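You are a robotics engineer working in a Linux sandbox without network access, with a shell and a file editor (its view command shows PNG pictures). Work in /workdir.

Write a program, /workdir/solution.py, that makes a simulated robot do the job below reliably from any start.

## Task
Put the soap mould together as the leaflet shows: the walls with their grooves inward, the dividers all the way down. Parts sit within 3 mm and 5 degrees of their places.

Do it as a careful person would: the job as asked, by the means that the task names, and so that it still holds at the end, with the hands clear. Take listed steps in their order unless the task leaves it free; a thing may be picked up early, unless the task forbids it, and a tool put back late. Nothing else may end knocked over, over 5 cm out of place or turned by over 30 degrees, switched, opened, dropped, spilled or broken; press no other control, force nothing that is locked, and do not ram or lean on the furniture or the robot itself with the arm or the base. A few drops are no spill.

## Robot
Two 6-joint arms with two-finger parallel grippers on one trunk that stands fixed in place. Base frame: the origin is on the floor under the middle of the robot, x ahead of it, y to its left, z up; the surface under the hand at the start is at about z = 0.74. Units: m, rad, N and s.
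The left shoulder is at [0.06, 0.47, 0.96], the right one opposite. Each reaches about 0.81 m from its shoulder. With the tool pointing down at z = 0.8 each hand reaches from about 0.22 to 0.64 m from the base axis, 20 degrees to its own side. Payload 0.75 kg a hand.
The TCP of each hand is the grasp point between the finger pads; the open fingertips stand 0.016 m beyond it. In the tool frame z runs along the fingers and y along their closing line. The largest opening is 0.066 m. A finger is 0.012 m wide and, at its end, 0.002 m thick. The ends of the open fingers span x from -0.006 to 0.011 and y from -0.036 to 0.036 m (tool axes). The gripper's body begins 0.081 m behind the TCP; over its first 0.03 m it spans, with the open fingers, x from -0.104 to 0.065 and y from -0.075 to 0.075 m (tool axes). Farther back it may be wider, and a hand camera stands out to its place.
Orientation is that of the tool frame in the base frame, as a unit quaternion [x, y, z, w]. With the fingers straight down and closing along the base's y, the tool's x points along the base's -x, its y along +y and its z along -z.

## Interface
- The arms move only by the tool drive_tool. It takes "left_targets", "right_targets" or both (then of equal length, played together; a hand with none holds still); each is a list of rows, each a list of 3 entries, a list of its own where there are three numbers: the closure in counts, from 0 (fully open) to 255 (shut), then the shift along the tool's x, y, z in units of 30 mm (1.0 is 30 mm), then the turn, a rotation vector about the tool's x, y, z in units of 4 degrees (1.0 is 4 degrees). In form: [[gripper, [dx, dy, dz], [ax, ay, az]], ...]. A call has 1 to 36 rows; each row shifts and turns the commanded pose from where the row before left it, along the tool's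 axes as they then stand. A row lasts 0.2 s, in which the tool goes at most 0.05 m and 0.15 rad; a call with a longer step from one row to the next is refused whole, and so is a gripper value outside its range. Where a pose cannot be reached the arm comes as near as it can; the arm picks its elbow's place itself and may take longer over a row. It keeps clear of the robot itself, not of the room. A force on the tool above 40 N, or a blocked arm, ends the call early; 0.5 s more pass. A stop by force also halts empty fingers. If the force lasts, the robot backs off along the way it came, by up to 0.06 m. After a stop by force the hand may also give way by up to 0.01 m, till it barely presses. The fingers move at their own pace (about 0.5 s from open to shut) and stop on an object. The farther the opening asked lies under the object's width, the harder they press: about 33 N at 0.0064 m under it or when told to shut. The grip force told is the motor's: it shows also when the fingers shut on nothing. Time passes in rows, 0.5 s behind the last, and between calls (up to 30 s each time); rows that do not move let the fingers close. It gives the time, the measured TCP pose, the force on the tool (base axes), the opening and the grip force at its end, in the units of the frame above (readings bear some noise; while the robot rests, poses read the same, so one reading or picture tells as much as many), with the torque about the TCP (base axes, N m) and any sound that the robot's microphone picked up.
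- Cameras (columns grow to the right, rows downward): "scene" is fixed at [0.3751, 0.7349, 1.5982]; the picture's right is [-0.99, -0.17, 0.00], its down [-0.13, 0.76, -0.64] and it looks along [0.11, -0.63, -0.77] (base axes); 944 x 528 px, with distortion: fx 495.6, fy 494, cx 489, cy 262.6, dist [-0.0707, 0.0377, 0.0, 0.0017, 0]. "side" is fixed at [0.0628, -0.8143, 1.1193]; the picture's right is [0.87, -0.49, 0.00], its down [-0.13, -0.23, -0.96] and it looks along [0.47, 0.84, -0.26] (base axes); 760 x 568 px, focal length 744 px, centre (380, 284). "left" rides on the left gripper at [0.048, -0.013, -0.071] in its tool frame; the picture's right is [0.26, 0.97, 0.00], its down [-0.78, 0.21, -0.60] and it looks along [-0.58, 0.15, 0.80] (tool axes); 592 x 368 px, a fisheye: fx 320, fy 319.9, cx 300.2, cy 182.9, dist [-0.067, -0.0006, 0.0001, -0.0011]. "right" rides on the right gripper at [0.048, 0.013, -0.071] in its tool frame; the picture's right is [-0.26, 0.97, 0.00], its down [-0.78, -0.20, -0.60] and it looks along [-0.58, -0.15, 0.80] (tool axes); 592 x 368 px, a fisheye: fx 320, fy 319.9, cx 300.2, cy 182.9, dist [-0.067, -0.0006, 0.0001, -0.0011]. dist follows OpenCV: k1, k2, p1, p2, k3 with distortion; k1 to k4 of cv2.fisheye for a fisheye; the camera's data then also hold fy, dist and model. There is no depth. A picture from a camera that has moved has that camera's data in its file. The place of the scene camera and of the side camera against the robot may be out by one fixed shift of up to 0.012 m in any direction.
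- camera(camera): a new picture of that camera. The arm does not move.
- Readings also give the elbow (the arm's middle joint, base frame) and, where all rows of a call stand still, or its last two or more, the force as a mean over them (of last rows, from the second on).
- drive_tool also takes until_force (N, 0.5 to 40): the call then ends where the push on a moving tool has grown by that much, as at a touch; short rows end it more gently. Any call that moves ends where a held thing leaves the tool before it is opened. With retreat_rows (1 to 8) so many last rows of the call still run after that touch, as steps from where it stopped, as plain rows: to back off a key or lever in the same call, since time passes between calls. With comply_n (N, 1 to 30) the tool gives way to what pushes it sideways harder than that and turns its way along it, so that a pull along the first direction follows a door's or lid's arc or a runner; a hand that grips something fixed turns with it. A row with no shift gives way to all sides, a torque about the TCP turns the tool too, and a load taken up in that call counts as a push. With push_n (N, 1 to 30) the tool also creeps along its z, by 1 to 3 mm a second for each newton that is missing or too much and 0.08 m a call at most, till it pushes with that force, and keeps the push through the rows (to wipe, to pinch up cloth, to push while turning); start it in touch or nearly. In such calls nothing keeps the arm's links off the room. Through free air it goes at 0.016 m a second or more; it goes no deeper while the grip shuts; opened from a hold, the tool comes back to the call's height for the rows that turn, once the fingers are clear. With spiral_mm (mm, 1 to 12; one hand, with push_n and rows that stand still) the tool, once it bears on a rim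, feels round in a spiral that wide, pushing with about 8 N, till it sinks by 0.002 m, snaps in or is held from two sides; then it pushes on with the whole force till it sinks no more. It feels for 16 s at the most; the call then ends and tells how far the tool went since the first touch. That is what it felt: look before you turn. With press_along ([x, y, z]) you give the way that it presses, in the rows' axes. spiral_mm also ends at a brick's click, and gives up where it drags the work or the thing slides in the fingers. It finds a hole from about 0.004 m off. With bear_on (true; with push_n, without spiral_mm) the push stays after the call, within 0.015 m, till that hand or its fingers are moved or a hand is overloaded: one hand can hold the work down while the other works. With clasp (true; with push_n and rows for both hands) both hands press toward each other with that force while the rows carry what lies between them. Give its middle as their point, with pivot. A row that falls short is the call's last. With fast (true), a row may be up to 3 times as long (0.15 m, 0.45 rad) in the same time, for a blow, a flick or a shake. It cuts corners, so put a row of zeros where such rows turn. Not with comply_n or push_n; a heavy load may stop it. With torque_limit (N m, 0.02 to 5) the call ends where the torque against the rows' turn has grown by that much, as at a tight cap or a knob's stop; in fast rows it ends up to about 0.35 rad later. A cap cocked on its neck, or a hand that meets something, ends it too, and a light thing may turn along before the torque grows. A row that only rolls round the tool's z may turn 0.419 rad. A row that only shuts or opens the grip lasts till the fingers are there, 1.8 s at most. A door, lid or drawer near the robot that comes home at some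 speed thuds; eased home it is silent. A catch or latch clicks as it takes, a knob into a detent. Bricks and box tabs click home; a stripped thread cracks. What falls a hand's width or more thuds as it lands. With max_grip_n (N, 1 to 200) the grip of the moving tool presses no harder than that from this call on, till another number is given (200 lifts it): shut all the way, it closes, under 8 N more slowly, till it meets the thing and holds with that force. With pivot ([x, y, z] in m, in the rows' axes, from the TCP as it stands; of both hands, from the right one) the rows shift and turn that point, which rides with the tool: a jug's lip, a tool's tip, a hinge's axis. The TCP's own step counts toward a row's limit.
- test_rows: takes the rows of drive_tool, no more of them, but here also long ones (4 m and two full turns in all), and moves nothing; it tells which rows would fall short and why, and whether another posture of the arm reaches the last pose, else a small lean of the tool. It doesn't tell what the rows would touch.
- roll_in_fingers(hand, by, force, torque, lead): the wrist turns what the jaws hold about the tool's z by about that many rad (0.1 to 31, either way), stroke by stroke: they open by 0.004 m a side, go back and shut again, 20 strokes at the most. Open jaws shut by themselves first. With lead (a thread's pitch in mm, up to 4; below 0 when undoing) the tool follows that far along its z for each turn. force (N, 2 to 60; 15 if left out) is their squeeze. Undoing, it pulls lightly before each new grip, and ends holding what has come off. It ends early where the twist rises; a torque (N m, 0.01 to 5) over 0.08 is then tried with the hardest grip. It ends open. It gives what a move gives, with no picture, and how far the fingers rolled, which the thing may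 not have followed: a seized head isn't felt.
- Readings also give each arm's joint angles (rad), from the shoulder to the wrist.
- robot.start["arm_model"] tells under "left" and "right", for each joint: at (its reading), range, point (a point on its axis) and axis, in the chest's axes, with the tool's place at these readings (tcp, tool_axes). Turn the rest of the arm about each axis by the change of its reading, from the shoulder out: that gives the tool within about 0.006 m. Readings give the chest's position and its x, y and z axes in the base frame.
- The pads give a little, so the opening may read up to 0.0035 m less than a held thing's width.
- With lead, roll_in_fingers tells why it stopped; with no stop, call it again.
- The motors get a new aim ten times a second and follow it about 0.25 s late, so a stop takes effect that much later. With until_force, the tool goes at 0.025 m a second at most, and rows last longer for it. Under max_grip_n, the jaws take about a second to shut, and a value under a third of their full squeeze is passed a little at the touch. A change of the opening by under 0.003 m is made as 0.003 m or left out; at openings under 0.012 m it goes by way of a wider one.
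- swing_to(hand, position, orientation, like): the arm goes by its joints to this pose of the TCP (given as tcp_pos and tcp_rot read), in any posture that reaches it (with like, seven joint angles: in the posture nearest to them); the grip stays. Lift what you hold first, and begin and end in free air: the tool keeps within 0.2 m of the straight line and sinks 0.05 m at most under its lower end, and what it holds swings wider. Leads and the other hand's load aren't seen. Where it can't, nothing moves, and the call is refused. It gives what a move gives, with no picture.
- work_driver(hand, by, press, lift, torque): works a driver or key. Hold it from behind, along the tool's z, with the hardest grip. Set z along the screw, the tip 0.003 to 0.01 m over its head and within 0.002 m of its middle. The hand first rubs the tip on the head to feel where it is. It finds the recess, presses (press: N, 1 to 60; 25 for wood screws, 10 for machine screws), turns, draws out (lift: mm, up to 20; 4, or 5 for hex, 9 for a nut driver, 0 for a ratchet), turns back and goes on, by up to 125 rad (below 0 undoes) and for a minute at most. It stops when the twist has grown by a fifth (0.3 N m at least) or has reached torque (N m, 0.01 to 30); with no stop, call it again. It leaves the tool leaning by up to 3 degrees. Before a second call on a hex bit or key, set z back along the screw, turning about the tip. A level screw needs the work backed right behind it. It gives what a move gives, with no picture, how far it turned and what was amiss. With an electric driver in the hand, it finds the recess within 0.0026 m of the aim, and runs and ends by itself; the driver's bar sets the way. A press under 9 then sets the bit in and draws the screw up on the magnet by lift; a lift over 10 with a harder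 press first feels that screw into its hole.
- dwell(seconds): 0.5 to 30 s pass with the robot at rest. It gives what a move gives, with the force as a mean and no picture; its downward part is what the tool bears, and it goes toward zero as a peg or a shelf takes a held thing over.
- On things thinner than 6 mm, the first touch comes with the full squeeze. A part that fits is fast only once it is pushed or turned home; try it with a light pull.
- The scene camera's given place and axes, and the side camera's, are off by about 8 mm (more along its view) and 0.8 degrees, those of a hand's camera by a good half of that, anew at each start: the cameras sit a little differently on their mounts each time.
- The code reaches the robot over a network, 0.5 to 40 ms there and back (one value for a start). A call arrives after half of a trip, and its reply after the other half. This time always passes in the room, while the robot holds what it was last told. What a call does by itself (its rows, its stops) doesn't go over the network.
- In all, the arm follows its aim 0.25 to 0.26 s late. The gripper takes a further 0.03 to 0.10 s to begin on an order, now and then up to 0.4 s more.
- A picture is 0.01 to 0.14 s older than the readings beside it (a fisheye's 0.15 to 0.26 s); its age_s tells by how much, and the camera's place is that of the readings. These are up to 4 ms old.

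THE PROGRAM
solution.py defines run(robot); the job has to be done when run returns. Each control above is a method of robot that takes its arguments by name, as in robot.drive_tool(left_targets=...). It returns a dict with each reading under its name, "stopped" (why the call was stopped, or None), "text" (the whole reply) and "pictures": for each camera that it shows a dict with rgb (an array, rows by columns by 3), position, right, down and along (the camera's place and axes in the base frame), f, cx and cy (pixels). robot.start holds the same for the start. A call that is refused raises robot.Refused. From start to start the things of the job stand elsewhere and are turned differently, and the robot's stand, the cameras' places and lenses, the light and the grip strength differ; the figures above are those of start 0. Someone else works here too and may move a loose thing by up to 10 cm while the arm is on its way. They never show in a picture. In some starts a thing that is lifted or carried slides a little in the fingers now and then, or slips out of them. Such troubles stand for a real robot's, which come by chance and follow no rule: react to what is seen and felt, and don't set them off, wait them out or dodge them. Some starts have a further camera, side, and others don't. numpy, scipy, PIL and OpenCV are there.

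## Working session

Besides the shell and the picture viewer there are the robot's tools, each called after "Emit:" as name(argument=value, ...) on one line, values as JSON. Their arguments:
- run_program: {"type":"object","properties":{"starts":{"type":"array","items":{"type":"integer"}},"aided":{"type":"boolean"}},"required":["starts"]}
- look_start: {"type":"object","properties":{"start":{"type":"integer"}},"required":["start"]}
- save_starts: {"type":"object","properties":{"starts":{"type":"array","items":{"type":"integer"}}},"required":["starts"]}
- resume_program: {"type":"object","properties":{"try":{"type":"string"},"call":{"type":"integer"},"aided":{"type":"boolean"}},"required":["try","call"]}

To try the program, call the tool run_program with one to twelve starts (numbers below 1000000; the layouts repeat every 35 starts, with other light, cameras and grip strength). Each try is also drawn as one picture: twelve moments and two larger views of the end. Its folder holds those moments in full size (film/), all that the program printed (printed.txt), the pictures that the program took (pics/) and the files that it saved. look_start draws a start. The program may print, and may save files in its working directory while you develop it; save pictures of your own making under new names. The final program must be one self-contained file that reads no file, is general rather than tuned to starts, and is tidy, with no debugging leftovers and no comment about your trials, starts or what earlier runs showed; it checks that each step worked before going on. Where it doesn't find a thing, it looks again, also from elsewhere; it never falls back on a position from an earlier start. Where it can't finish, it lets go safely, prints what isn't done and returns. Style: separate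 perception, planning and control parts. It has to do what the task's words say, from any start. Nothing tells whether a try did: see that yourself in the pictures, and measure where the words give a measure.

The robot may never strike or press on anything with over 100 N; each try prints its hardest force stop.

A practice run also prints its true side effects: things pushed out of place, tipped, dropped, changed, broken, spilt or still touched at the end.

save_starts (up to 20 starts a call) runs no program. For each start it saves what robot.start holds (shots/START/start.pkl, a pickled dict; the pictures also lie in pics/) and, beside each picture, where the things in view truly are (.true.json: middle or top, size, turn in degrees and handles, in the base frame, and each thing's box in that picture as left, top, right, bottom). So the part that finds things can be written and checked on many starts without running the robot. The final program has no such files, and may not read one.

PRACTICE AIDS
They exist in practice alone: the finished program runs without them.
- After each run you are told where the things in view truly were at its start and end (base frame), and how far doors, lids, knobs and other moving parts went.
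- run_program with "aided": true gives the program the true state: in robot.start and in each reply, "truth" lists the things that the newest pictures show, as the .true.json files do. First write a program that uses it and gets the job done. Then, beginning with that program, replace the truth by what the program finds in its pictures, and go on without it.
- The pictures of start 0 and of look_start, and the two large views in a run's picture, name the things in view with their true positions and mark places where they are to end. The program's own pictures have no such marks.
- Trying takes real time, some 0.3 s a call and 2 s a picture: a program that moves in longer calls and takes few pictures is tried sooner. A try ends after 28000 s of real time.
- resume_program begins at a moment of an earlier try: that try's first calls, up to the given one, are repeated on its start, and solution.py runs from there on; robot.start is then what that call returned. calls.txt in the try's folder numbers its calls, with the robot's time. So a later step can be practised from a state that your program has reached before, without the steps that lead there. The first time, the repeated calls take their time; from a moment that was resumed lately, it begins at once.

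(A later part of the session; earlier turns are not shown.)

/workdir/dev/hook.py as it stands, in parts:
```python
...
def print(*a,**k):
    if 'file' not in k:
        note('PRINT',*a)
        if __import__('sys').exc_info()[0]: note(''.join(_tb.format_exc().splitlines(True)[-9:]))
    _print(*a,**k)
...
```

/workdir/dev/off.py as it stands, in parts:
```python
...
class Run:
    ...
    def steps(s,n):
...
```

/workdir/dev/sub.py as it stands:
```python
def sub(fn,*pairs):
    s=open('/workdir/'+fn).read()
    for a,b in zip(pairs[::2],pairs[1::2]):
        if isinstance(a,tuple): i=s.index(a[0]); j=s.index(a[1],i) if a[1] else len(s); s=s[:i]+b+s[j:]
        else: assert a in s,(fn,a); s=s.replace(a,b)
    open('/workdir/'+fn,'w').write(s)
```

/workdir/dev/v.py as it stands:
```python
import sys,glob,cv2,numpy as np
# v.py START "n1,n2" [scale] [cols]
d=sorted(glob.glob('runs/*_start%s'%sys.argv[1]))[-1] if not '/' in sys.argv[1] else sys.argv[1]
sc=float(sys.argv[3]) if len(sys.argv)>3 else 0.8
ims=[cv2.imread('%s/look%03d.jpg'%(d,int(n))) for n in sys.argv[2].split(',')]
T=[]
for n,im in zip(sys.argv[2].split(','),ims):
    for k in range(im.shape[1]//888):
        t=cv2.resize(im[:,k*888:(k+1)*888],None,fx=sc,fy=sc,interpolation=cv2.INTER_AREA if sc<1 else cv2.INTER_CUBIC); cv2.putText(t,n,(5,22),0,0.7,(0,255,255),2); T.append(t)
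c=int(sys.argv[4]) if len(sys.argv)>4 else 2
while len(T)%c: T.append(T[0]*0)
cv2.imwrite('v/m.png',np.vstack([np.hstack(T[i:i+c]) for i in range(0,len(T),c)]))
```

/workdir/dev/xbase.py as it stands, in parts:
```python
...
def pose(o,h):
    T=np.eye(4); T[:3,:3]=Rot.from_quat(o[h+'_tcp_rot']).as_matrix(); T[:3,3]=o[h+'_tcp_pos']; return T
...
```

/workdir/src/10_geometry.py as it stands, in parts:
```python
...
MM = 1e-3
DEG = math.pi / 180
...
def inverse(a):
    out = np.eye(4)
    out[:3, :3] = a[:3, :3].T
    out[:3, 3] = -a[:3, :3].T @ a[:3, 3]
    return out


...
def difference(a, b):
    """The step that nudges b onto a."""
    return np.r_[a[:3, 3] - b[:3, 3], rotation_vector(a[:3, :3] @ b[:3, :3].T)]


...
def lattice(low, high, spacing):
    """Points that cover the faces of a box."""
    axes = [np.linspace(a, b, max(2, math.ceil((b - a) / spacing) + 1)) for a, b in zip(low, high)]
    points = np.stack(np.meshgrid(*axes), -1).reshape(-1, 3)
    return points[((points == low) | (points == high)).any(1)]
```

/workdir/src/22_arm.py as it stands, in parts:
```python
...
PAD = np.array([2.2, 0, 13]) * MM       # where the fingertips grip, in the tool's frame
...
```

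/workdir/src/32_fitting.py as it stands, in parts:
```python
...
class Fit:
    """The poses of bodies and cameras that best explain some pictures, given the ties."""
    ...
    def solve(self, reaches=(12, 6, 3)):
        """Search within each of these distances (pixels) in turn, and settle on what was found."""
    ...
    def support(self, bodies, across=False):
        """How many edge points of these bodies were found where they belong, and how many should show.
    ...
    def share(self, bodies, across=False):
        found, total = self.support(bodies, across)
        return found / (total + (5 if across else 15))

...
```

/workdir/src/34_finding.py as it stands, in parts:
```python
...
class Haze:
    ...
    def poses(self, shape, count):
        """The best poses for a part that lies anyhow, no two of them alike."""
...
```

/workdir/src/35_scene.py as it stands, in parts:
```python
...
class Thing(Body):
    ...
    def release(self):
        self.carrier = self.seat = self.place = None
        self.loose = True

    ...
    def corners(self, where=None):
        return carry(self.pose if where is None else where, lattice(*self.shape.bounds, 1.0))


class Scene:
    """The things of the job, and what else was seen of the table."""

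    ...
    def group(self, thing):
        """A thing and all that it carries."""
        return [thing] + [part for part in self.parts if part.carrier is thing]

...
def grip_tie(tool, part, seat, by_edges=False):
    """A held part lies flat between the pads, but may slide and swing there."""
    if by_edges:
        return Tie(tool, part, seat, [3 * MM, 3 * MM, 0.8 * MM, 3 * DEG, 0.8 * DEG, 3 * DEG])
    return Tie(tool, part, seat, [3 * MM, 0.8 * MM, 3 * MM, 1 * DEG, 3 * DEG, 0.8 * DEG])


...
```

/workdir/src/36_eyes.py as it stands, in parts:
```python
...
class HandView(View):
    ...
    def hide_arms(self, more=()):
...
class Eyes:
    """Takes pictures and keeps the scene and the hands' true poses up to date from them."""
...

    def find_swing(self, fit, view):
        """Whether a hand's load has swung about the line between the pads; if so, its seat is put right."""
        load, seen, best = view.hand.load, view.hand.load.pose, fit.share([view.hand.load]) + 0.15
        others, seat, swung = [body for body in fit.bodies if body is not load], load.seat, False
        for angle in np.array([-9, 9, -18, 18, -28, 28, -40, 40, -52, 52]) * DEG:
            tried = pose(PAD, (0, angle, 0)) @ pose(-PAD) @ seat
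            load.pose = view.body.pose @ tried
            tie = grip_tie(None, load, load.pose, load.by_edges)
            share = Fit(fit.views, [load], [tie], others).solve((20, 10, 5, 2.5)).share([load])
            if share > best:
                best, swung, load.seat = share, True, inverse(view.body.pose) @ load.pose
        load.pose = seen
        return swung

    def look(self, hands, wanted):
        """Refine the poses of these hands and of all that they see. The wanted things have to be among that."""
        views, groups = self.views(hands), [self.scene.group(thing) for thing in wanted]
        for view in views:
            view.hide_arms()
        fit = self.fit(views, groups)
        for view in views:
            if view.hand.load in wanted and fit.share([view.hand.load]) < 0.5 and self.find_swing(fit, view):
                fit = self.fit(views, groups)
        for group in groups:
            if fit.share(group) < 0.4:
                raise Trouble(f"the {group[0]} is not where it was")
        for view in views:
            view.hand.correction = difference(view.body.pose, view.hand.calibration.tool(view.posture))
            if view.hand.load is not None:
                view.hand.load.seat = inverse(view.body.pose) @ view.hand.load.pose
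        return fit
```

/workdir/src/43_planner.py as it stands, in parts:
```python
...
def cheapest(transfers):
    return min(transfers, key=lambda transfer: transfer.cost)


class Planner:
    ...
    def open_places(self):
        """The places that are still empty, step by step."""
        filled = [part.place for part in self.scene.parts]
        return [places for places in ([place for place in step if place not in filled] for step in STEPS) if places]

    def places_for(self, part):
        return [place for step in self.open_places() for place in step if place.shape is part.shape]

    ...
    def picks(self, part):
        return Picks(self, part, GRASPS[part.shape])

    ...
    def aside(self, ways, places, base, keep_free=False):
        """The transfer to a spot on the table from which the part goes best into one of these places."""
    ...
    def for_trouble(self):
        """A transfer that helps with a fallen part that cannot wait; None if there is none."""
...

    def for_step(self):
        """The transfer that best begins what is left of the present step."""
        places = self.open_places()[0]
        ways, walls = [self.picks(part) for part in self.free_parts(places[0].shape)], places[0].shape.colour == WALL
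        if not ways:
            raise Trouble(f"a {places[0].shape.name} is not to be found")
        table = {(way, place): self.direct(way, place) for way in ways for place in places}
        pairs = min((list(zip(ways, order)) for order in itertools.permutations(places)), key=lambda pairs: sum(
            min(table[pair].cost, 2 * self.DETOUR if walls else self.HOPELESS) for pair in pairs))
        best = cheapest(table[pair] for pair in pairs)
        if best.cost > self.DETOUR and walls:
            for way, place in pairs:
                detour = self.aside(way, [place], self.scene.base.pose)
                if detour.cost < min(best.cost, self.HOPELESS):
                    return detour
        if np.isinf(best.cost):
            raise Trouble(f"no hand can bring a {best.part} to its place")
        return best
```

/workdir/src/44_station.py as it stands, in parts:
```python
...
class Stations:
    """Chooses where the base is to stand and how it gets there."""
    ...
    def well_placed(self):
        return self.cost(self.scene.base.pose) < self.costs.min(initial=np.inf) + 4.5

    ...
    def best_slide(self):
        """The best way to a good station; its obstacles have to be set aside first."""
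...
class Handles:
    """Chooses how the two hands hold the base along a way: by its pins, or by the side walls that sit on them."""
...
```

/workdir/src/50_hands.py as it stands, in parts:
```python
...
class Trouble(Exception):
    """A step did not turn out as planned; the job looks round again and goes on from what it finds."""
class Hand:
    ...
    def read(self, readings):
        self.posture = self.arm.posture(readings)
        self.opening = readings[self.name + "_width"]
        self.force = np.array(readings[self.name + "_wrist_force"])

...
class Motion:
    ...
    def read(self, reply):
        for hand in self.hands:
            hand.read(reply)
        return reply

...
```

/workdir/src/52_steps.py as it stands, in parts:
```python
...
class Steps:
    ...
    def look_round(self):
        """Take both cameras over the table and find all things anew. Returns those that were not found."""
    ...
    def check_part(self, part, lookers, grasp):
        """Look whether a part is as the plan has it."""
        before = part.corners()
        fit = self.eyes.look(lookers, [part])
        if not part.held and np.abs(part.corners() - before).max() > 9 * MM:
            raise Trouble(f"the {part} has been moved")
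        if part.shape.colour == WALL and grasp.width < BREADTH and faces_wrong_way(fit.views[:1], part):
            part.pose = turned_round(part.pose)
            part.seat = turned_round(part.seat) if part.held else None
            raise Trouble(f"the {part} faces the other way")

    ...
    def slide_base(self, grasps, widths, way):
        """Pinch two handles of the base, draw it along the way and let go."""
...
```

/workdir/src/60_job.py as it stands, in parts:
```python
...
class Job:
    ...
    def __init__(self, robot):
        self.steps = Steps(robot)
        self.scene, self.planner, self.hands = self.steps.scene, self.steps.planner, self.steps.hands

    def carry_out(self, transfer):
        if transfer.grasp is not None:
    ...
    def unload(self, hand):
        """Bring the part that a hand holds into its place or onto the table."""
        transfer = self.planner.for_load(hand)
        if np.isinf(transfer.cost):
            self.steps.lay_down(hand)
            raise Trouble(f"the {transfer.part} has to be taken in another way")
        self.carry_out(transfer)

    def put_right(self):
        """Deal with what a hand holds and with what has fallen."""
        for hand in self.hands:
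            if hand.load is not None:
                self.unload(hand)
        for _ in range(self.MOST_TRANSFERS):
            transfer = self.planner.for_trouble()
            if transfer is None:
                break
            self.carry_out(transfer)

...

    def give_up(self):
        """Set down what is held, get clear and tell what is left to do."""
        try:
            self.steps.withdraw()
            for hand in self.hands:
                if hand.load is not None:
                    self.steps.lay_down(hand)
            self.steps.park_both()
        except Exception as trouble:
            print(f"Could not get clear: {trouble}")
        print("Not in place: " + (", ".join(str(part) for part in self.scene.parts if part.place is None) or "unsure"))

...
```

```bash
cd /workdir; cat > /tmp/e3.py <<'EOF'
exec(open('/workdir/dev/sub.py').read())
sub('src/36_eyes.py',
('    def find_swing(self','        for group in groups:\n            if fit.share(group) < 0.4'),
'''    def find_again(self, fit, part):
        """Whether a part has slid along its length or swung between the pads; if so, its pose is put right."""
        def merit(fit):
            return fit.share([part]) + fit.share([part], across=True)

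        seen, others = part.pose, [body for body in fit.bodies if body is not part]
        starts = [seen @ pose((shift * MM, 0, 0)) for shift in range(-102, 103, 12)]
        if part.held:
            tool = next(view.body.pose for view in fit.views if view.hand is part.carrier)
            starts += [tool @ pose(PAD, (0, angle * DEG, 0)) @ pose(-PAD) @ part.seat
                       for angle in (-9, 9, -18, 18, -28, 28, -40, 40, -52, 52)]
        best, found = merit(fit) + 0.3, seen
        for part.pose in starts:
            tie = grip_tie(None, part, part.pose, part.held and part.by_edges)
            trial = merit(Fit(fit.views, [part], [tie], others).solve((20, 10, 5, 2.5)))
            if trial > best:
                best, found = trial, part.pose
        part.pose = found
        if found is not seen and part.held:
            part.seat = inverse(tool) @ found
        elif found is not seen and part.carrier is not None:
            part.release()
        return found is not seen

    def look(self, hands, wanted):
        """Refine the poses of these hands and of all that they see. The wanted things have to be among that."""
        views, groups = self.views(hands), [self.scene.group(thing) for thing in wanted]
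        for view in views:
            view.hide_arms()
        fit = self.fit(views, groups)
        for part in [thing for thing in wanted if thing in self.scene.parts]:
            doubtful = fit.share([part]) < 0.5 or fit.share([part], across=True) < (0.4 if part.held else 0.6)
            if doubtful and self.find_again(fit, part):
                fit = self.fit(views, groups)
''')
sub('src/52_steps.py',
'''        if not part.held and np.abs(part.corners() - before).max() > 9 * MM:
''','''        if not part.held and np.abs(part.corners() - before).max() > 13 * MM:
            if part.carrier is not None:
                part.release()
''')
EOF
python3 /tmp/e3.py; cat > dev/q9.py <<'EOF'
# replays all looks: how often is the wider search begun, and how often does it change something?
exec(open('/workdir/dev/off.py').read())
import time
f0=Eyes.find_again; cur=[None]; cnt={'looks':0,'begun':0,'held':0,'time':0}
def fa(s,fit,part):
    b=part.pose.copy(); a=(fit.support([part]),fit.support([part],True)); t=time.process_time(); h=part.held; r=f0(s,fit,part); cnt['begun']+=1; cnt['held']+=h; cnt['time']+=time.process_time()-t
    if r: print(cur[0],part,'held' if h else '',a,difference(part.pose,b)[:3]@b[:3,:3]*1000,np.linalg.norm(difference(part.pose,b)[3:])/DEG,flush=True)
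    return r
Eyes.find_again=fa
for name in sys.argv[1].split(','):
    r=Run(name)
    for n,S in r.S.items():
        if S['kind']=='look':
            st,hands,wanted=r.look(n); cur[0]=(name,n); cnt['looks']+=1
            try: st.eyes.look(hands,wanted)
            except Trouble as t: print(name,n,t)
print(cnt)
EOF
export OMP_NUM_THREADS=1 OPENBLAS_NUM_THREADS=1; (python3 dev/q7.py 022_start30,022_start31,022_start0 2>&1 | tail -12) & (python3 dev/q9.py 022_start30,022_start31,022_start0,022_start5,022_start3,022_start29,022_start34,022_start32 2>&1 | tail -25); wait
```

```text
022_start30 190 end wall moved 16 dir 5 err 18
022_start30 190 end wall moved 26 dir 159 err 29
022_start31 271 long divider moved 18 dir -8 err 18
022_start31 271 long divider moved 12 dir -29 err 7
022_start31 321 short divider moved 18 dir -7 err 19
022_start31 321 short divider moved 41 dir -6 err 38
022_start31 321 short divider moved 20 dir -5 err 18
022_start0 275 short divider moved 25 dir 6 err 22
022_start0 275 short divider moved 18 dir 173 err 17
{'raised': 129, 'ok': 6, 'MISSED': 9}
('022_start30', 241) long divider  ((189, 236), (30, 66)) [11.49 -0.81 -3.07] 0.8402744474311868
022_start31 47 the base is not where it was
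('022_start0', 306) short divider held ((111, 146), (4, 12)) [-4.89  0.18 -0.3 ] 0.9521853204257613
('022_start5', 634) short divider  ((60, 150), (19, 33)) [-5.6   0.83  5.22] 3.642039207785175
('022_start34', 134) side wall  ((145, 278), (55, 62)) [-0.06  0.81 -0.16] 1.0815368948864008
{'looks': 588, 'begun': 20, 'held': 4, 'time': 26.527744340000005}
```

```bash
cd /workdir; grep -A14 -E "^\[232\] TAKE" runs/022_start30/notes.txt | cut -c1-170; grep -E "^\[(29[0-9]|30[0-9]|31[0-9])\]" runs/022_start0/notes.txt | grep -E "miss|PLACED|WIG" | cut -c1-170; python3 dev/v.py runs/022_start30 "236,241" 0.8 2
```

```text
[232] TAKE right long divider 4 c2.5 off-13 tilt5 lean0
[236]   look long  159/215 corr r[-0.2  0.8 -0.6]
[239]       reach r [[0.3,1.5,0.8],[0.9,0.5,0.8]]
[241]   look long  189/235 corr r[0.  0.3 0. ]
[244]       reach r [[-0.4,4.5,-0.3],[0.3,-2.2,1.4],[-0.3,0.0,0.5]]
[246]   look long  207/239 corr r[-0.1 -0.  -0.3]
[247]       reach r [[-0.4,-0.2,0.4]]
[249]   look long  208/232 corr r[ 0.1 -0.  -0.3]
[250]   closed in [ 0.25 -1.12 -0.12] rot [ 0.29 -0.02  0.33]
[252]   taken w3.2 grip [ 0.26  0.   -0.1 ]
[257]   look long  257/293 base 758/819 corr l[-1.4 -0.5  0.6] r[ 1.1 -0.2 -0. ]
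[257]     miss x2.8 y-4.3,-6.6 z20.4,21.9 roll-0.9 grip [ 0.3  0.7 -1.4] [-0.4 -0.4  0.2] sd [0.22 0.53 0.29] F [-1. -2. -1.]
[259]       reach r [[2.2,-2.5,-3.8],[-0.1,1.4,2.3]]
[262]   look long  276/308 base 727/776 corr l[-1.4 -0.   0.6] r[1.3 0.  0.6]
[262]     miss x-0.6 y1.2,1.1 z6.8,6.9 roll0.5 grip [ 0.7  0.9 -0.8] [-0.6 -0.2  0.5] sd [0.21 0.51 0.3 ] F [1. 2. 2.]
[294]     miss x-2.3 y0.3,0.0 z3.6,4.2 roll-0.2 grip [-1.4  0.7 -3.9] [-0.5  0.7 -0.7] sd [0.51 0.2  0.31] F [-0.  1.  4.]
[298]     miss x0.2 y-0.6,0.6 z3.8,3.8 roll-0.3 grip [-1.4  0.7 -3.9] [-0.4  0.8 -0.8] sd [0.52 0.21 0.32] F [1. 0. 2.]
[302]     miss x0.4 y0.3,0.8 z-8.5,-7.9 roll-0.2 grip [-1.5  0.7 -3.5] [-0.3  0.9 -0.7] sd [0.53 0.21 0.33] F [2. 1. 3.]
[306]     miss x1.5 y-0.4,0.3 z-44.8,-44.6 roll-0.2 grip [-1.6  0.5 -4.4] [-0.3  0.6 -0.7] sd [0.69 0.42 0.5 ] F [-0.  0. 11.]
[313]   PLACED [[1.6, -0.3, -0.0], [1.6, -0.5, 0.7]]
```

View /workdir/v/m.png

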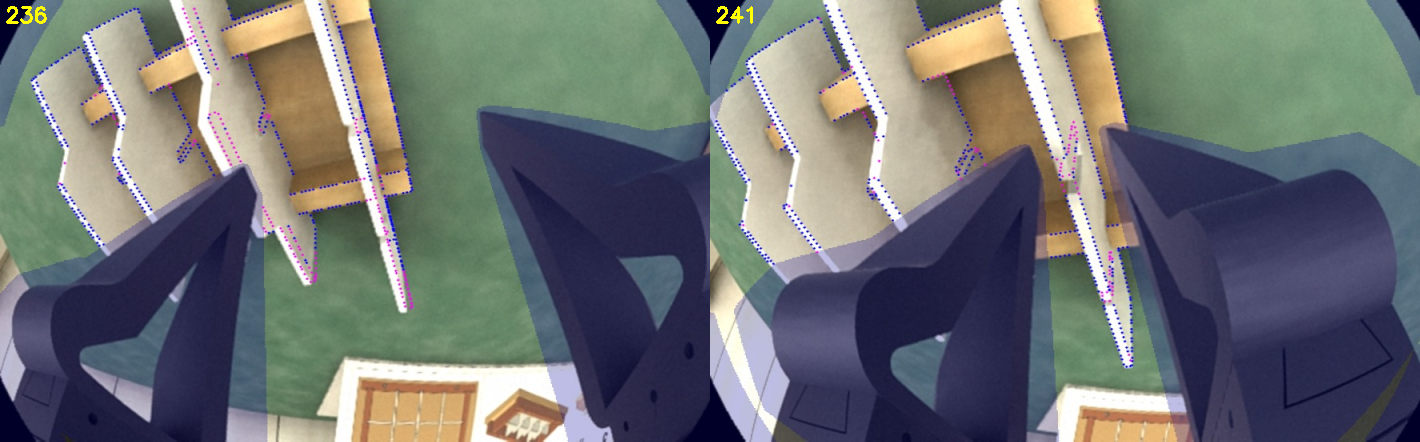

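```bash
cd /workdir; cat > /tmp/e4.py <<'EOF'
exec(open('/workdir/dev/sub.py').read())
sub('src/36_eyes.py',
('        for part.pose in starts:','        part.pose = found\n'),
'''        for start in starts:
            part.pose = start
            tie = grip_tie(None, part, start, part.held and part.by_edges)
            trial = merit(Fit(fit.views, [part], [tie], others).solve((20, 10, 5, 2.5)))
            if trial > best and part.moved_from(seen) > 8 * MM:
                best, found = trial, part.pose
''')
sub('src/35_scene.py',
'''lattice(*self.shape.bounds, 1.0))
''','''lattice(*self.shape.bounds, 1.0))

    def moved_from(self, where):
        return np.abs(self.corners() - self.corners(where)).max()
''')
sub('src/52_steps.py',
'before = part.corners()','before = part.pose',
'np.abs(part.corners() - before).max() > 13 * MM','part.moved_from(before) > 13 * MM')
EOF
python3 /tmp/e4.py; sed -n '/^class Body/,/^class View/p' src/32_fitting.py | head -30; cat src/40_clear.py src/46_sights.py src/00_head.py
```

```text
class Body:
    """Something rigid whose pose a fit estimates."""

    size = 6

    def __init__(self, where, shape=None):
        self.pose, self.shape = where.copy(), shape

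    def nudge(self, step):
        self.pose = nudged(self.pose, step)


class View:
# ============================================================================
# Planning: keeping clear of the things and of the other arm
# ============================================================================

class Terrain:
    """The heights of all that stands on the table, with a narrow and with a wide margin."""

    BODY = np.concatenate(GRIPPER_POINTS)

    def __init__(self, scene, bodies):
        heights = grown(scene.tall, 8 * MM) + np.float32(TABLE_Z)
        heights[Ground.POINTS[..., 0] < PLATFORM_X] = PLATFORM_Z
        for body in bodies:
            for box in body.shape.boxes:
                corners = carry(body.pose, lattice(*box, 1.0))
                cells = Ground.outline(corners)
                heights[cells] = np.maximum(heights[cells], corners[:, 2].max())
        self.narrow, self.wide = grown(heights, 4 * MM), grown(heights, 12 * MM)

    @staticmethod
    def gap(heights, points):
        return (points[..., 2] - heights[Ground.cells(points)]).min(-1)

    def admits(self, tools, opening):
        """Whether the gripper fits at each of these poses, when it is moved with care."""
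        blades = np.concatenate(fingers(FINGER_POINTS, opening))
        return (self.gap(self.narrow, carry(tools, blades)) > 1 * MM) & (self.gap(self.wide, carry(tools, self.BODY)) > 6 * MM)


def hand_points(hand, opening=None):
    """The gripper and its load, in the tool's frame."""
    points = [Terrain.BODY, *fingers(FINGER_POINTS[::3], hand.opening if opening is None else opening)]
    if hand.load is not None:
        points.append(carry(hand.load.seat, lattice(*hand.load.shape.bounds, 15 * MM)))
    return np.concatenate(points)


def arm_points(hand, postures):
    """Points on an arm, its gripper and its load, for each of these postures."""
    return [np.concatenate([*hand.calibration.links(posture), carry(hand.calibration.tool(posture), hand_points(hand))])
            for posture in postures]


def apart(points, others, distance=40 * MM):
    """Whether each of these point sets keeps its distance from all of the others."""
    tree = cKDTree(np.concatenate(others))
    return all(np.isinf(tree.query(some, distance_upper_bound=distance)[0]).all() for some in points)


def joint_line(start, end, step=0.06):
    """Postures from start to end, which slow down toward both."""
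    count = math.ceil(np.max(np.abs(end - start) * [1, 1, 1, 0.7, 0.7, 0.7]) / step) + 1
    shares = np.arange(1, count + 1) / count
    return start + (shares - 0.1 * np.sin(2 * math.pi * shares))[:, None] * (end - start)


class Router:
    """Ways for one hand through free air, while the other stands still."""

    def __init__(self, hand, other, terrain):
        self.hand, self.terrain = hand, terrain
        self.other = cKDTree(arm_points(other, [other.posture])[0])
        self.points = hand_points(hand)
        self.checked = {}

    @staticmethod
    def wide_enough(gaps, tools, wanted, least):
        """Whether gaps along a way are as wanted; toward the way's ends they may narrow to what they are there."""
        from_ends = np.linalg.norm(tools[:, None, :3, 3] - tools[[0, -1], :3, 3], axis=2)
        at_ends = np.maximum(gaps[[0, -1]] - 4 * MM, [-np.inf, least])
        return (gaps >= np.minimum(wanted, (at_ends + 0.25 * from_ends).min(1))).all()

    def clear(self, start, end):
        key = (start.tobytes(), end.tobytes())
        if key not in self.checked:
            self.checked[key] = self.clear_of_things(start, end) and self.clear_of_arm(start, end)
        return self.checked[key]

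    def clear_of_things(self, start, end):
        tools = self.hand.calibration.tool(np.r_[[start], joint_line(start, end, 0.03)])
        return self.wide_enough(Terrain.gap(self.terrain.wide, carry(tools, self.points)), tools, 25 * MM, 0)

    def clear_of_arm(self, start, end):
        line = np.r_[[start], joint_line(start, end)]
        gaps = [min(self.other.query(points, distance_upper_bound=0.05)[0].min(), 0.05) for points in arm_points(self.hand, line)]
        return self.wide_enough(np.array(gaps), self.hand.calibration.tool(line), 30 * MM, 14 * MM)

    def above(self, posture):
        """Postures that lie higher than this one, some also nearer to the shoulder."""
        tool = self.hand.calibration.tool(posture)
        inward = unit((self.hand.arm.shoulder - tool[:3, 3]) * [1, 1, 0])
        tools = np.array([shifted(tool, up * UP + back * inward) for up, back in
                          ((0.03, 0), (0.07, 0), (0.07, 0.04), (0.13, 0.03), (0.13, 0.12), (0.2, 0.2))])
        postures = self.hand.calibration.posture(tools)
        return list(postures[self.hand.arm.ease(postures) > 0])

    def route(self, goal):
        """The postures of a clear way to the goal, or None."""
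        start, home = self.hand.posture, self.hand.home
        ways = [[start, *first, *middle, *last, goal]
                for first in [[]] + [[posture] for posture in self.above(start)] for middle in ([], [home])
                for last in [[]] + [[posture] for posture in self.above(goal)]]
        ways.sort(key=lambda way: np.abs(np.diff(way, axis=0)).max(1).sum() + 0.1 * len(way))
        for way in ways:
            if all(self.clear(a, b) for a, b in zip(way, way[1:])):
                return np.concatenate([joint_line(a, b) for a, b in zip(way, way[1:])])
        return None
# ============================================================================
# Planning: from where the idle hand watches
# ============================================================================

def sight_poses(hand, lens, target):
    """Poses of the tool from which its camera has the target in the part of the picture that the fingers leave free."""
    ray = lens.rays(np.array([lens.centre[0], 0.26 * lens.height]))
    across = unit(np.cross([0, 1, 0], ray))
    to_camera = np.array([across, np.cross(ray, across), ray])
    x, y, _ = target - hand.arm.shoulder
    poses = []
    for turn, dip, distance, roll in itertools.product(
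            np.arange(-4, 5) * 22 * DEG, np.array([28, 41, 54]) * DEG, (0.2, 0.26, 0.33), np.arange(4) * math.pi / 2):
        camera = np.eye(4)
        camera[:3, :3] = about_z(math.atan2(y, x) + turn) @ about_y(math.pi / 2 + dip) @ about_z(roll)
        camera[:3, 3] = target - distance * camera[:3, 2]
        camera[:3, :3] = camera[:3, :3] @ to_camera
        poses.append(camera @ inverse(hand.calibration.mount))
    return np.array(poses)


class Sights:
    """Ranks the postures from which one hand can watch the other put a part into the mould."""

    TOLERANCE = np.array([2.0, 2.0, 2.5]) * MM
    TRIED = 45

    def __init__(self, planner, eyes, watcher, transfer):
        self.scene, self.eyes, self.watcher, self.worker = planner.scene, eyes, watcher, transfer.hand
        self.terrain, self.part, self.place = planner.terrain(), transfer.part, transfer.place
        self.seat = self.scene.base.pose @ transfer.goal
        self.postures = [self.worker.calibration.posture(shifted(self.seat, up * UP) @ inverse(self.part.seat))
                         for up in (self.place.entry + 3 * MM, 0, self.place.entry + 25 * MM)]

    def reachable(self):
        hand, lens = self.watcher, self.eyes.latest[self.watcher].lens
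        tools = sight_poses(hand, lens, self.seat[:3, 3] + 45 * MM * UP)
        postures = hand.calibration.posture(tools)
        gaps = Terrain.gap(self.terrain.wide, carry(tools, hand_points(hand, FULL_OPENING)))
        postures = postures[(hand.arm.ease(postures) > 0.12) & (gaps > 25 * MM)]
        worker = arm_points(self.worker, self.postures)
        postures = [posture for posture in postures if apart(arm_points(hand, [posture]), worker, 50 * MM)]
        return [postures[k] for k in np.random.default_rng(0).permutation(len(postures))[:self.TRIED]]

    def doubt(self, posture):
        """How uncertain the ends of the part would be against the base, as seen from here."""
        arms = {self.watcher: (posture, FULL_OPENING), self.worker: (self.postures[0], self.worker.opening)}
        view = HandView(self.watcher, copy.copy(self.eyes.latest[self.watcher]), arms)
        view.reset()
        part, mould = Body(shifted(self.seat, (self.place.entry + 3 * MM) * UP), self.part.shape), self.scene.group(self.scene.base)
        fit = Fit([view], [part] + mould, [view.tie(), grip_tie(None, part, part.pose)] + resting_ties(mould))
        fit.edges = [Edges(view, fit.bodies, step=2 * Edges.STEP)]
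        fit.information = fit.equations(1.0, assume_seen=True)[0]
        spread = fit.spread(part, self.scene.base, part.shape.bounds * [1, 0, 0]) / self.TOLERANCE
        along = np.abs(self.seat[:3, 0] @ self.scene.base.pose[:3, :3])
        return np.linalg.norm(spread * (1 + 1.5 * along))

    def ranked(self):
        return sorted(self.reachable(), key=self.doubt)
import copy
import itertools
import math

import cv2
import numpy as np
from scipy import ndimage, optimize
from scipy.spatial import cKDTree
from scipy.spatial.transform import Rotation
```

```bash
cd /workdir; cat > /tmp/e5.py <<'EOF'
exec(open('/workdir/dev/sub.py').read())
sub('src/60_job.py',
'''        self.scene, self.planner, self.hands = self.steps.scene, self.steps.planner, self.steps.hands
''','''        self.scene, self.planner, self.hands = self.steps.scene, self.steps.planner, self.steps.hands
        self.shortest_slide = np.inf
''',
('    def put_right(self):','    def give_up'),
'''    def empty_hands(self):
        for hand in self.hands:
            if hand.load is not None:
                self.unload(hand)

    def pick_up_fallen(self):
        for _ in range(self.MOST_TRANSFERS):
            transfer = self.planner.for_trouble()
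            if transfer is None:
                break
            self.carry_out(transfer)

    def bring_base_near(self):
        for _ in range(self.MOST_TRANSFERS):
            stations = Stations(self.planner)
            if stations.well_placed():
                return
            slide = stations.best_slide()
            if len(slide.poses) < self.shortest_slide:      # the base is getting nearer, so it is worth going on
                self.shortest_slide, self.planner.unrest = len(slide.poses), min(self.planner.unrest, 3)
            if slide.obstacles:
                self.carry_out(self.planner.for_slide(slide))
            else:
                self.steps.slide_base(*Handles(self.planner).best(slide.poses))
        raise Trouble("the base does not come within reach")

    def do_without(self, lost):
        """A lost part may show to empty hands or in a further look; failing that, once its neighbours are gone."""
        able = self.steps.eyes.calibrated and self.scene.base not in lost and self.planner.open_places()
        if able:
            self.empty_hands()
        if not able or self.planner.unrest <= 2:
            raise Trouble("not found: " + ", ".join(map(str, lost)))

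    def parts_left(self):
        return [part for part in self.scene.parts if part.place is None or part.lost]

    def work(self):
        """One pass, from a look round to the end of the job. True if the look round showed nothing left to do."""
        lost = self.steps.look_round()
        if not self.parts_left():
            return True
        if lost:
            self.do_without(lost)
        self.empty_hands()
        self.pick_up_fallen()
        if self.planner.open_places():
            self.bring_base_near()
        for _ in range(self.MOST_TRANSFERS):
            if not self.planner.open_places():
                break
            self.carry_out(self.planner.for_step())
            self.pick_up_fallen()
        return False

''',
'''", ".join(str(part) for part in self.scene.parts if part.place is None) or "unsure"))''',
'''", ".join(map(str, self.parts_left())) or "nothing, but the last check failed"))''',
'print("Not in place: "','print("Not seen in place: "')
sub('src/43_planner.py',
'''    def for_step(self):''','''    def for_slide(self, slide):
        """The transfer that takes one of the walls out of the base's way."""
        swept = slide.swept(self.scene.base)
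        best = cheapest(self.aside(self.picks(wall), self.places_for(wall), slide.poses[-1], swept)
                        for wall in slide.obstacles)
        if np.isinf(best.cost):
            raise Trouble(f"the {best.part} cannot be set aside")
        return best

    def for_step(self):''')
EOF
python3 /tmp/e5.py; awk 'length>120{c[FILENAME]++} END{for(f in c) print f,c[f]}' src/*.py | sort; python3 -m pyflakes --version 2>&1 | head -1; cat src/22_arm.py src/33_calibration.py
```

```text
src/20_parts.py 2
src/32_fitting.py 2
src/33_calibration.py 1
src/34_finding.py 7
src/35_scene.py 3
src/40_clear.py 2
src/42_transfers.py 5
src/43_planner.py 6
src/44_station.py 5
src/46_sights.py 1
src/52_steps.py 3
src/54_insert.py 1
python3.13: No module named pyflakes
# ============================================================================
# Models: the arms
# ============================================================================

def tool_reading(readings, name):
    return pose(readings[name + "_tcp_pos"], Rotation.from_quat(readings[name + "_tcp_rot"]).as_rotvec())


class Arm:
    """Kinematics of one arm: waist, shoulder, elbow, forearm roll, wrist pitch and tool roll.

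    All methods take stacks of postures or poses as well as single ones."""

    JOINTS = [0, 1, 3, 4, 5, 6]         # their places among the readings

    def __init__(self, name, start):
        model = start["arm_model"][name]
        at, points = np.array(model["at"]), np.array(model["point"])
        self.name = name
        self.side = 1 if name == "left" else -1
        sense = np.sign(model["axis"][0][2])
        self.sense = np.array([sense, 1, 1, sense, 1, sense])
        self.low, self.high = np.array(model["range"])[self.JOINTS].T
        self.shoulder = points[1] + start["chest position"]
        self.upper = (points[3] - points[1]) @ about_z(sense * at[0]) @ about_y(at[1])
        self.forearm = np.linalg.norm(points[5] - points[3])
        self.hand = np.linalg.norm(model["tcp"] - points[5])

    def posture(self, readings):
        """The joints' angles, from the tool's pose where that can be done: it is read more finely than they are."""
        coarse = np.array(readings[self.name + "_joint angles"])[self.JOINTS] * self.sense
        fine = self.solve(tool_reading(readings, self.name))
        return fine if np.abs(fine - coarse).max() < 0.03 else coarse

    def links(self, posture):
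        """The elbow, the wrist and the tool's pose."""
        q = np.moveaxis(np.asarray(posture, float), -1, 0)
        upper = about_z(q[0]) @ about_y(q[1])
        fore = upper @ about_y(q[2])
        elbow = self.shoulder + upper @ self.upper
        wrist = elbow + self.forearm * fore[..., 2]
        tool = np.zeros(q.shape[1:] + (4, 4))
        tool[..., :3, :3] = fore @ about_z(q[3]) @ about_y(q[4]) @ about_z(q[5])
        tool[..., :3, 3] = wrist + self.hand * tool[..., :3, 2]
        tool[..., 3, 3] = 1
        return elbow, wrist, tool

    def tool(self, posture):
        return self.links(posture)[2]

    def solve(self, tool):
        """The elbow-up posture for a pose of the tool; not a number where it is out of reach."""
        x, y, z = np.moveaxis(tool[..., :3, 3] - self.hand * tool[..., :3, 2] - self.shoulder, -1, 0)
        out, upper, kink = np.hypot(x, y), np.linalg.norm(self.upper), math.atan2(self.upper[0], self.upper[2])
        cosine = (out ** 2 + z ** 2 - upper ** 2 - self.forearm ** 2) / (2 * upper * self.forearm)
        bend = np.arccos(np.where(np.abs(cosine) < 1, cosine, np.nan))
        waist, elbow = np.arctan2(y, x), bend + kink
        shoulder = np.arctan2(out, z) - kink - np.arctan2(self.forearm * np.sin(bend), upper + self.forearm * cosine)
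        rest = np.swapaxes(about_z(waist) @ about_y(shoulder + elbow), -1, -2) @ tool[..., :3, :3]
        return np.stack([waist, shoulder, elbow, np.arctan2(rest[..., 1, 2], rest[..., 0, 2]),
                         np.arccos(np.clip(rest[..., 2, 2], -1, 1)), np.arctan2(rest[..., 2, 1], -rest[..., 2, 0])], -1)

    def ease(self, posture):
        """How far a posture is from the joints' stops and from stretched joints, in radians; -1 out of reach."""
        low = np.maximum(self.low, [-9, -9, 0.45, -1.9, 0.1, -9])
        high = np.minimum(self.high, [9, 9, 9, 1.9, 9, 9])
        return np.nan_to_num(np.minimum(posture - low, high - posture).min(-1), nan=-1.0)


FULL_OPENING = 66 * MM
PAD = np.array([2.2, 0, 13]) * MM       # where the fingertips grip, in the tool's frame
BLADE = np.array([                      # the two convex pieces of a finger; y counts outward from the tip's inner face
    (7.2, 0, 16), (-2.8, 0, 16), (7.2, 3.2, 16), (-2.8, 3.2, 16),
    (23, 5, -42), (22, 25, -42), (-40, 5, -50), (-40, 25, -50)]) * MM
KNUCKLE = np.array([(x, y, z) for x, z in ((19, -37), (27, -42), (29, -53), (18, -62), (-40, -50), (-40, -62))
                    for y in (5, 30)]) * MM
GRIPPER_BOXES = np.array([              # rail, camera, mount and wrist, in the tool's frame
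    [(-45, -75, -112), (25, 75, -72)], [(25, -30, -102), (66, 30, -78)],
    [(-106, -30, -150), (-40, 30, -95)], [(-38, -38, -225), (38, 38, -112)]]) * MM


def between(points, count):
    """Points on the lines between any two of these."""
    first, second = np.triu_indices(len(points), 1)
    shares = np.linspace(0, 1, count)[:, None, None]
    return (points[first] * shares + points[second] * (1 - shares)).reshape(-1, 3)


def fingers(points, opening):
    """The points of both fingers in the tool's frame."""
    return [(points + [0, opening / 2, 0]) * [1, side, 1] for side in (-1, 1)]


def pointing_down(position, yaw=0.0, tilt=0.0):
    """A pose of the tool with its pads at this position; the fingers lean by 'tilt' toward the direction 'yaw'."""
    return pose(position, (0, 0, yaw)) @ pose(turn=(0, math.pi - tilt, 0)) @ pose(-PAD)


def link_points(start, end, radius):
    """Points on a tube round a link."""
    along = unit(end - start)
    across = unit(np.cross(along, UP + [0.01, 0, 0]))
    ring = [math.cos(a) * across + math.sin(a) * np.cross(along, across) for a in np.arange(8) * math.pi / 4]
    return (np.linspace(start, end, 10)[:, None] + radius * np.array(ring)).reshape(-1, 3)


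FINGER_POINTS = np.r_[np.linspace(np.linspace(BLADE[[0, 2]], BLADE[[4, 5]], 9),
                                  np.linspace(BLADE[[1, 3]], BLADE[[6, 7]], 9), 4).reshape(-1, 3), KNUCKLE]
GRIPPER_POINTS = [lattice(low, high, 30 * MM) for low, high in GRIPPER_BOXES]
# ============================================================================
# Perception: where the hands and their cameras truly are
# ============================================================================

class Calibration:
    """How one arm differs from its readings: offsets of its joints, of its foot and of its tool."""

    SPREAD = np.r_[np.array([1, 0.7, 0.7, 3, 2, 3]) * DEG, [4 * MM, 4 * MM, 2 * MM], [5 * MM] * 3, [0.4 * DEG] * 3]
    size = len(SPREAD)

    def __init__(self, arm, mount):
        self.arm, self.told_mount = arm, mount
        self.forget()

    def forget(self):
        self.mount = self.told_mount    # the camera in the tool's frame
        self.offsets = np.zeros(self.size)

    def nudge(self, step):
        self.offsets = self.offsets + step

    def terms(self):
        return self.offsets / self.SPREAD, [(self, np.diag(1 / self.SPREAD))]

    def tool(self, posture, offsets=None):
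        """The true pose of the tool at a posture that is read."""
        offsets = self.offsets if offsets is None else offsets
        return shifted(self.arm.tool(posture + offsets[:6]), offsets[6:9]) @ pose(offsets[9:12], offsets[12:])

    def posture(self, tool):
        """The posture that is read when the tool is truly at this pose."""
        offsets = self.offsets
        return self.arm.solve(shifted(tool @ inverse(pose(offsets[9:12], offsets[12:])), -offsets[6:9])) - offsets[:6]

    def links(self, posture):
        """Point sets that enclose the upper arm and the forearm."""
        elbow, wrist, _ = self.arm.links(posture + self.offsets[:6])
        return [link_points(self.arm.shoulder, elbow, 0.055), link_points(elbow, wrist, 0.05)]

    def find_fingertips(self, pictures):
        """The tool's offset is mostly the camera's. Tell them apart by the open fingers, which are dark in all pictures."""
        self.move_camera(self.offsets[9:12] @ rotation(self.offsets[12:]))
        lens = pictures[0].lens
        behind = np.max([cv2.GaussianBlur(np.maximum(
            soft_step(p.rgb.max(2) - 115, 25), p.colours[..., TABLE] * (p.rgb.max(2) > 60)), (0, 0), 0.8)
            for p in pictures], 0)
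        rows, columns = np.nonzero(cv2.morphologyEx(np.uint8(behind < 0.5), cv2.MORPH_OPEN, np.ones((2, 2))))
        dark = np.c_[columns, rows] - 0.5

        def outlines(shift):
            return lens.project(carry(inverse(shifted(self.mount, shift)), fingers(BLADE, FULL_OPENING)))

        corners, found = [], []
        for outline in outlines(np.zeros(3)):
            ahead = unit(outline[:4].mean(0) - outline[4:].mean(0))
            corners.append((outline @ ahead).argmax())
            near = dark[np.linalg.norm(dark - outline[corners[-1]], axis=1) < 45]
            if len(near) < 100:
                return
            found.append(near[np.argsort(near @ ahead)[-3:]].mean(0) + ahead)
        fit = optimize.least_squares(lambda shift: np.r_[
            (outlines(shift * MM)[[0, 1], corners] - found).ravel(), shift / 4], np.zeros(3))
        if np.abs(fit.fun).max() < 4 and np.abs(fit.x).max() < 5:
            self.move_camera(fit.x * MM)

    def move_camera(self, shift):
        """Shift the camera against the tool, and leave it where it is in the room."""
        self.mount = shifted(self.mount, shift)
        self.offsets[9:12] -= rotation(self.offsets[12:]) @ shift


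class Reading:
    """The tie between a hand and the posture that was read, for a fit that also finds the calibration."""

    SPREAD = np.array([0.6 * MM] * 3 + [0.12 * DEG] * 3)

    def __init__(self, calibration, posture, hand):
        self.calibration, self.posture, self.hand = calibration, posture, hand

    def terms(self):
        offsets = self.calibration.offsets
        expected = self.calibration.tool(self.posture)
        slopes = np.array([difference(self.calibration.tool(self.posture, offsets + 1e-6 * e), expected)
                           for e in np.eye(len(offsets))]).T * 1e6
        return difference(self.hand.pose, expected) / self.SPREAD, [
            (self.hand, np.diag(1 / self.SPREAD)), (self.calibration, -slopes / self.SPREAD[:, None])]
```

```bash
cd /workdir; awk 'length>120{print FILENAME":"FNR":"$0}' src/*.py | sed 's/^src\///'
```

```text
20_parts.py:60:        """From each point of the sharp edges to where the rounded ones show, when they are seen from these directions."""
20_parts.py:71:        points, self.tangents, self.normal_a, self.normal_b = np.array(self.samples, float).reshape(-1, 4, 3).swapaxes(0, 1)
32_fitting.py:198:        glow = self.GLOW * np.tanh(slope.sum(2) / (profile.sum(2) + 20) * 5)[pick] / np.linalg.norm(self.normal, axis=1)[:, None]
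32_fitting.py:299:        """Search nearby; a wider search may go astray, so it counts only if it explains the wanted groups much better."""
33_calibration.py:41:        """The tool's offset is mostly the camera's. Tell them apart by the open fingers, which are dark in all pictures."""
34_finding.py:33:        shown = picture.lens.inside(places, 1) & (points[..., 2] > 0.3 * distance) & (pixels_at(picture.blind, places) == 0)
34_finding.py:67:        outside = soft_step(beyond, Ground.STEP / 2) * (beyond < rim) * np.where(across < width / 2, max(1, 0.4 * length / width), 1)
34_finding.py:80:    """For each spot in the air over the table: how well the views agree on a colour there that no known thing explains."""
34_finding.py:103:        """For every second pixel: the distance to a known thing, and whether this colour is to be expected there anyway."""
34_finding.py:110:        return depth.reshape(pixels.shape[:2]), cv2.dilate(np.uint8(expected).reshape(pixels.shape[:2]), np.ones((3, 3)))
34_finding.py:126:        return (ndimage.map_coordinates(self.values, np.moveaxis(cells, -1, 0), order=1, mode="nearest") - sunk).mean(-1)
34_finding.py:144:            tried[:, 1:, :3, 3] += (poses[:, None, :3, :3] @ (steps[..., :3, None] * [[0.03], [0.012], [0.012]]))[..., 0]
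35_scene.py:6:    """A thing of the job. It stands on the table, lies anyhow, or is at 'seat' in its carrier: the rack, the base or a hand."""
35_scene.py:137:        total += trust @ (np.linalg.norm(colours[:, 1:-1].mean(1) - beside, axis=1) / (np.linalg.norm(beside, axis=1) + 20))
35_scene.py:230:                step = pose(random.normal(size=3) * [8 * MM, 3 * MM, 5 * MM], random.normal(size=3) * [14 * DEG, 3 * DEG, 3 * DEG])
40_clear.py:27:        return (self.gap(self.narrow, carry(tools, blades)) > 1 * MM) & (self.gap(self.wide, carry(tools, self.BODY)) > 6 * MM)
40_clear.py:85:        gaps = [min(self.other.query(points, distance_upper_bound=0.05)[0].min(), 0.05) for points in arm_points(self.hand, line)]
42_transfers.py:46:        self.costs = np.array([((offset - best[0]) / 22) ** 2 + ((-sign * math.cos(yaw) * tilt / DEG - best[1]) / 18) ** 2
42_transfers.py:78:          LONG_DIVIDER: face_grasps(LONG_DIVIDER, 19, (13, 28)), SHORT_DIVIDER: face_grasps(SHORT_DIVIDER, 18, (19, 23))}
42_transfers.py:80:               LONG_DIVIDER: edge_grasps(LONG_DIVIDER, (44, 78, 100)), SHORT_DIVIDER: edge_grasps(SHORT_DIVIDER, (56, 70))}
42_transfers.py:111:    MEETINGS = np.array([pose((x, y, z), (0, 0, yaw * DEG)) @ pose(turn=(0, pitch * DEG, 0)) @ pose(turn=(roll * DEG, 0, 0))
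42_transfers.py:113:                             (0.32, 0.4), (-0.05, 0.05), (0.9, 0.96), range(0, 360, 15), (-18, 0, 18), (-52, -38, 0, 38, 52))])
43_planner.py:67:        costs = ways.costs[:, None] + self.place_costs(place, self.scene.base.pose, self.terrain([ways.part]), ways.poses)
43_planner.py:81:        ends = np.min([self.place_costs(place, base, Terrain(self.scene, ()), grasps.poses) for place in places], axis=(0, 2))
43_planner.py:84:            there = np.array([hold_strain(hand, spots[:, None] @ ways.poses, grasps.opening, terrain) for hand in self.hands])
43_planner.py:100:        if not options or cheapest(options).cost > (2 * self.DETOUR if ways.part.shape.colour == WALL else self.HOPELESS):
43_planner.py:111:            near = [wall for wall in walls if (Ground.outline(wall.corners()) & Ground.outline(part.corners(), margin)).any()]
43_planner.py:119:        """The transfer for a part that lies anyhow: by its faces if that can be done, or else by its edges or its rim."""
44_station.py:38:        costs = np.array([some for some in costs if shape.colour == WALL or np.isfinite(some).any()] or [np.zeros((2, 1))])
44_station.py:47:            place, base, self.bare, GRASPS[place.shape].poses)).min() for step in self.planner.open_places() for place in step)
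44_station.py:82:        wanted = [min(self.ROOM, chart[Ground.cells(carry(base_at(start), self.rim))].min() - 3 * MM) for chart in distances]
44_station.py:96:            costs = np.where(blocked[0], np.inf, cost + 4 * blocked.sum(0) + 10 * lengths + 30 * far_turns + 100 * tight)
44_station.py:160:            a, b = (arm_points(hand, [hand.calibration.posture(where @ grasp)]) for hand, grasp in zip(self.hands, grasps))
46_sights.py:50:        part, mould = Body(shifted(self.seat, (self.place.entry + 3 * MM) * UP), self.part.shape), self.scene.group(self.scene.base)
52_steps.py:8:    SWEEP = ((0.34, 0.36, 0, -25), (0.42, 0.46, -120, -25), (0.5, 0.44, -90, -25),      # x, y, yaw and tilt, for the left
52_steps.py:9:             (0.5, 0.30, -60, -10), (0.5, 0.22, -60, 5), (0.42, 0.12, -85, 18), (0.33, 0.13, -60, 22), (0.26, 0.22, -30, -10))
52_steps.py:167:        tools = np.concatenate([spots @ shifted(grip, (2 * MM - carry(grip, points)[:, 2].min()) * UP) for grip in grips])
54_insert.py:51:        """Press lightly and move to and fro, first along the part and then across it, most at an end that is held up."""
```

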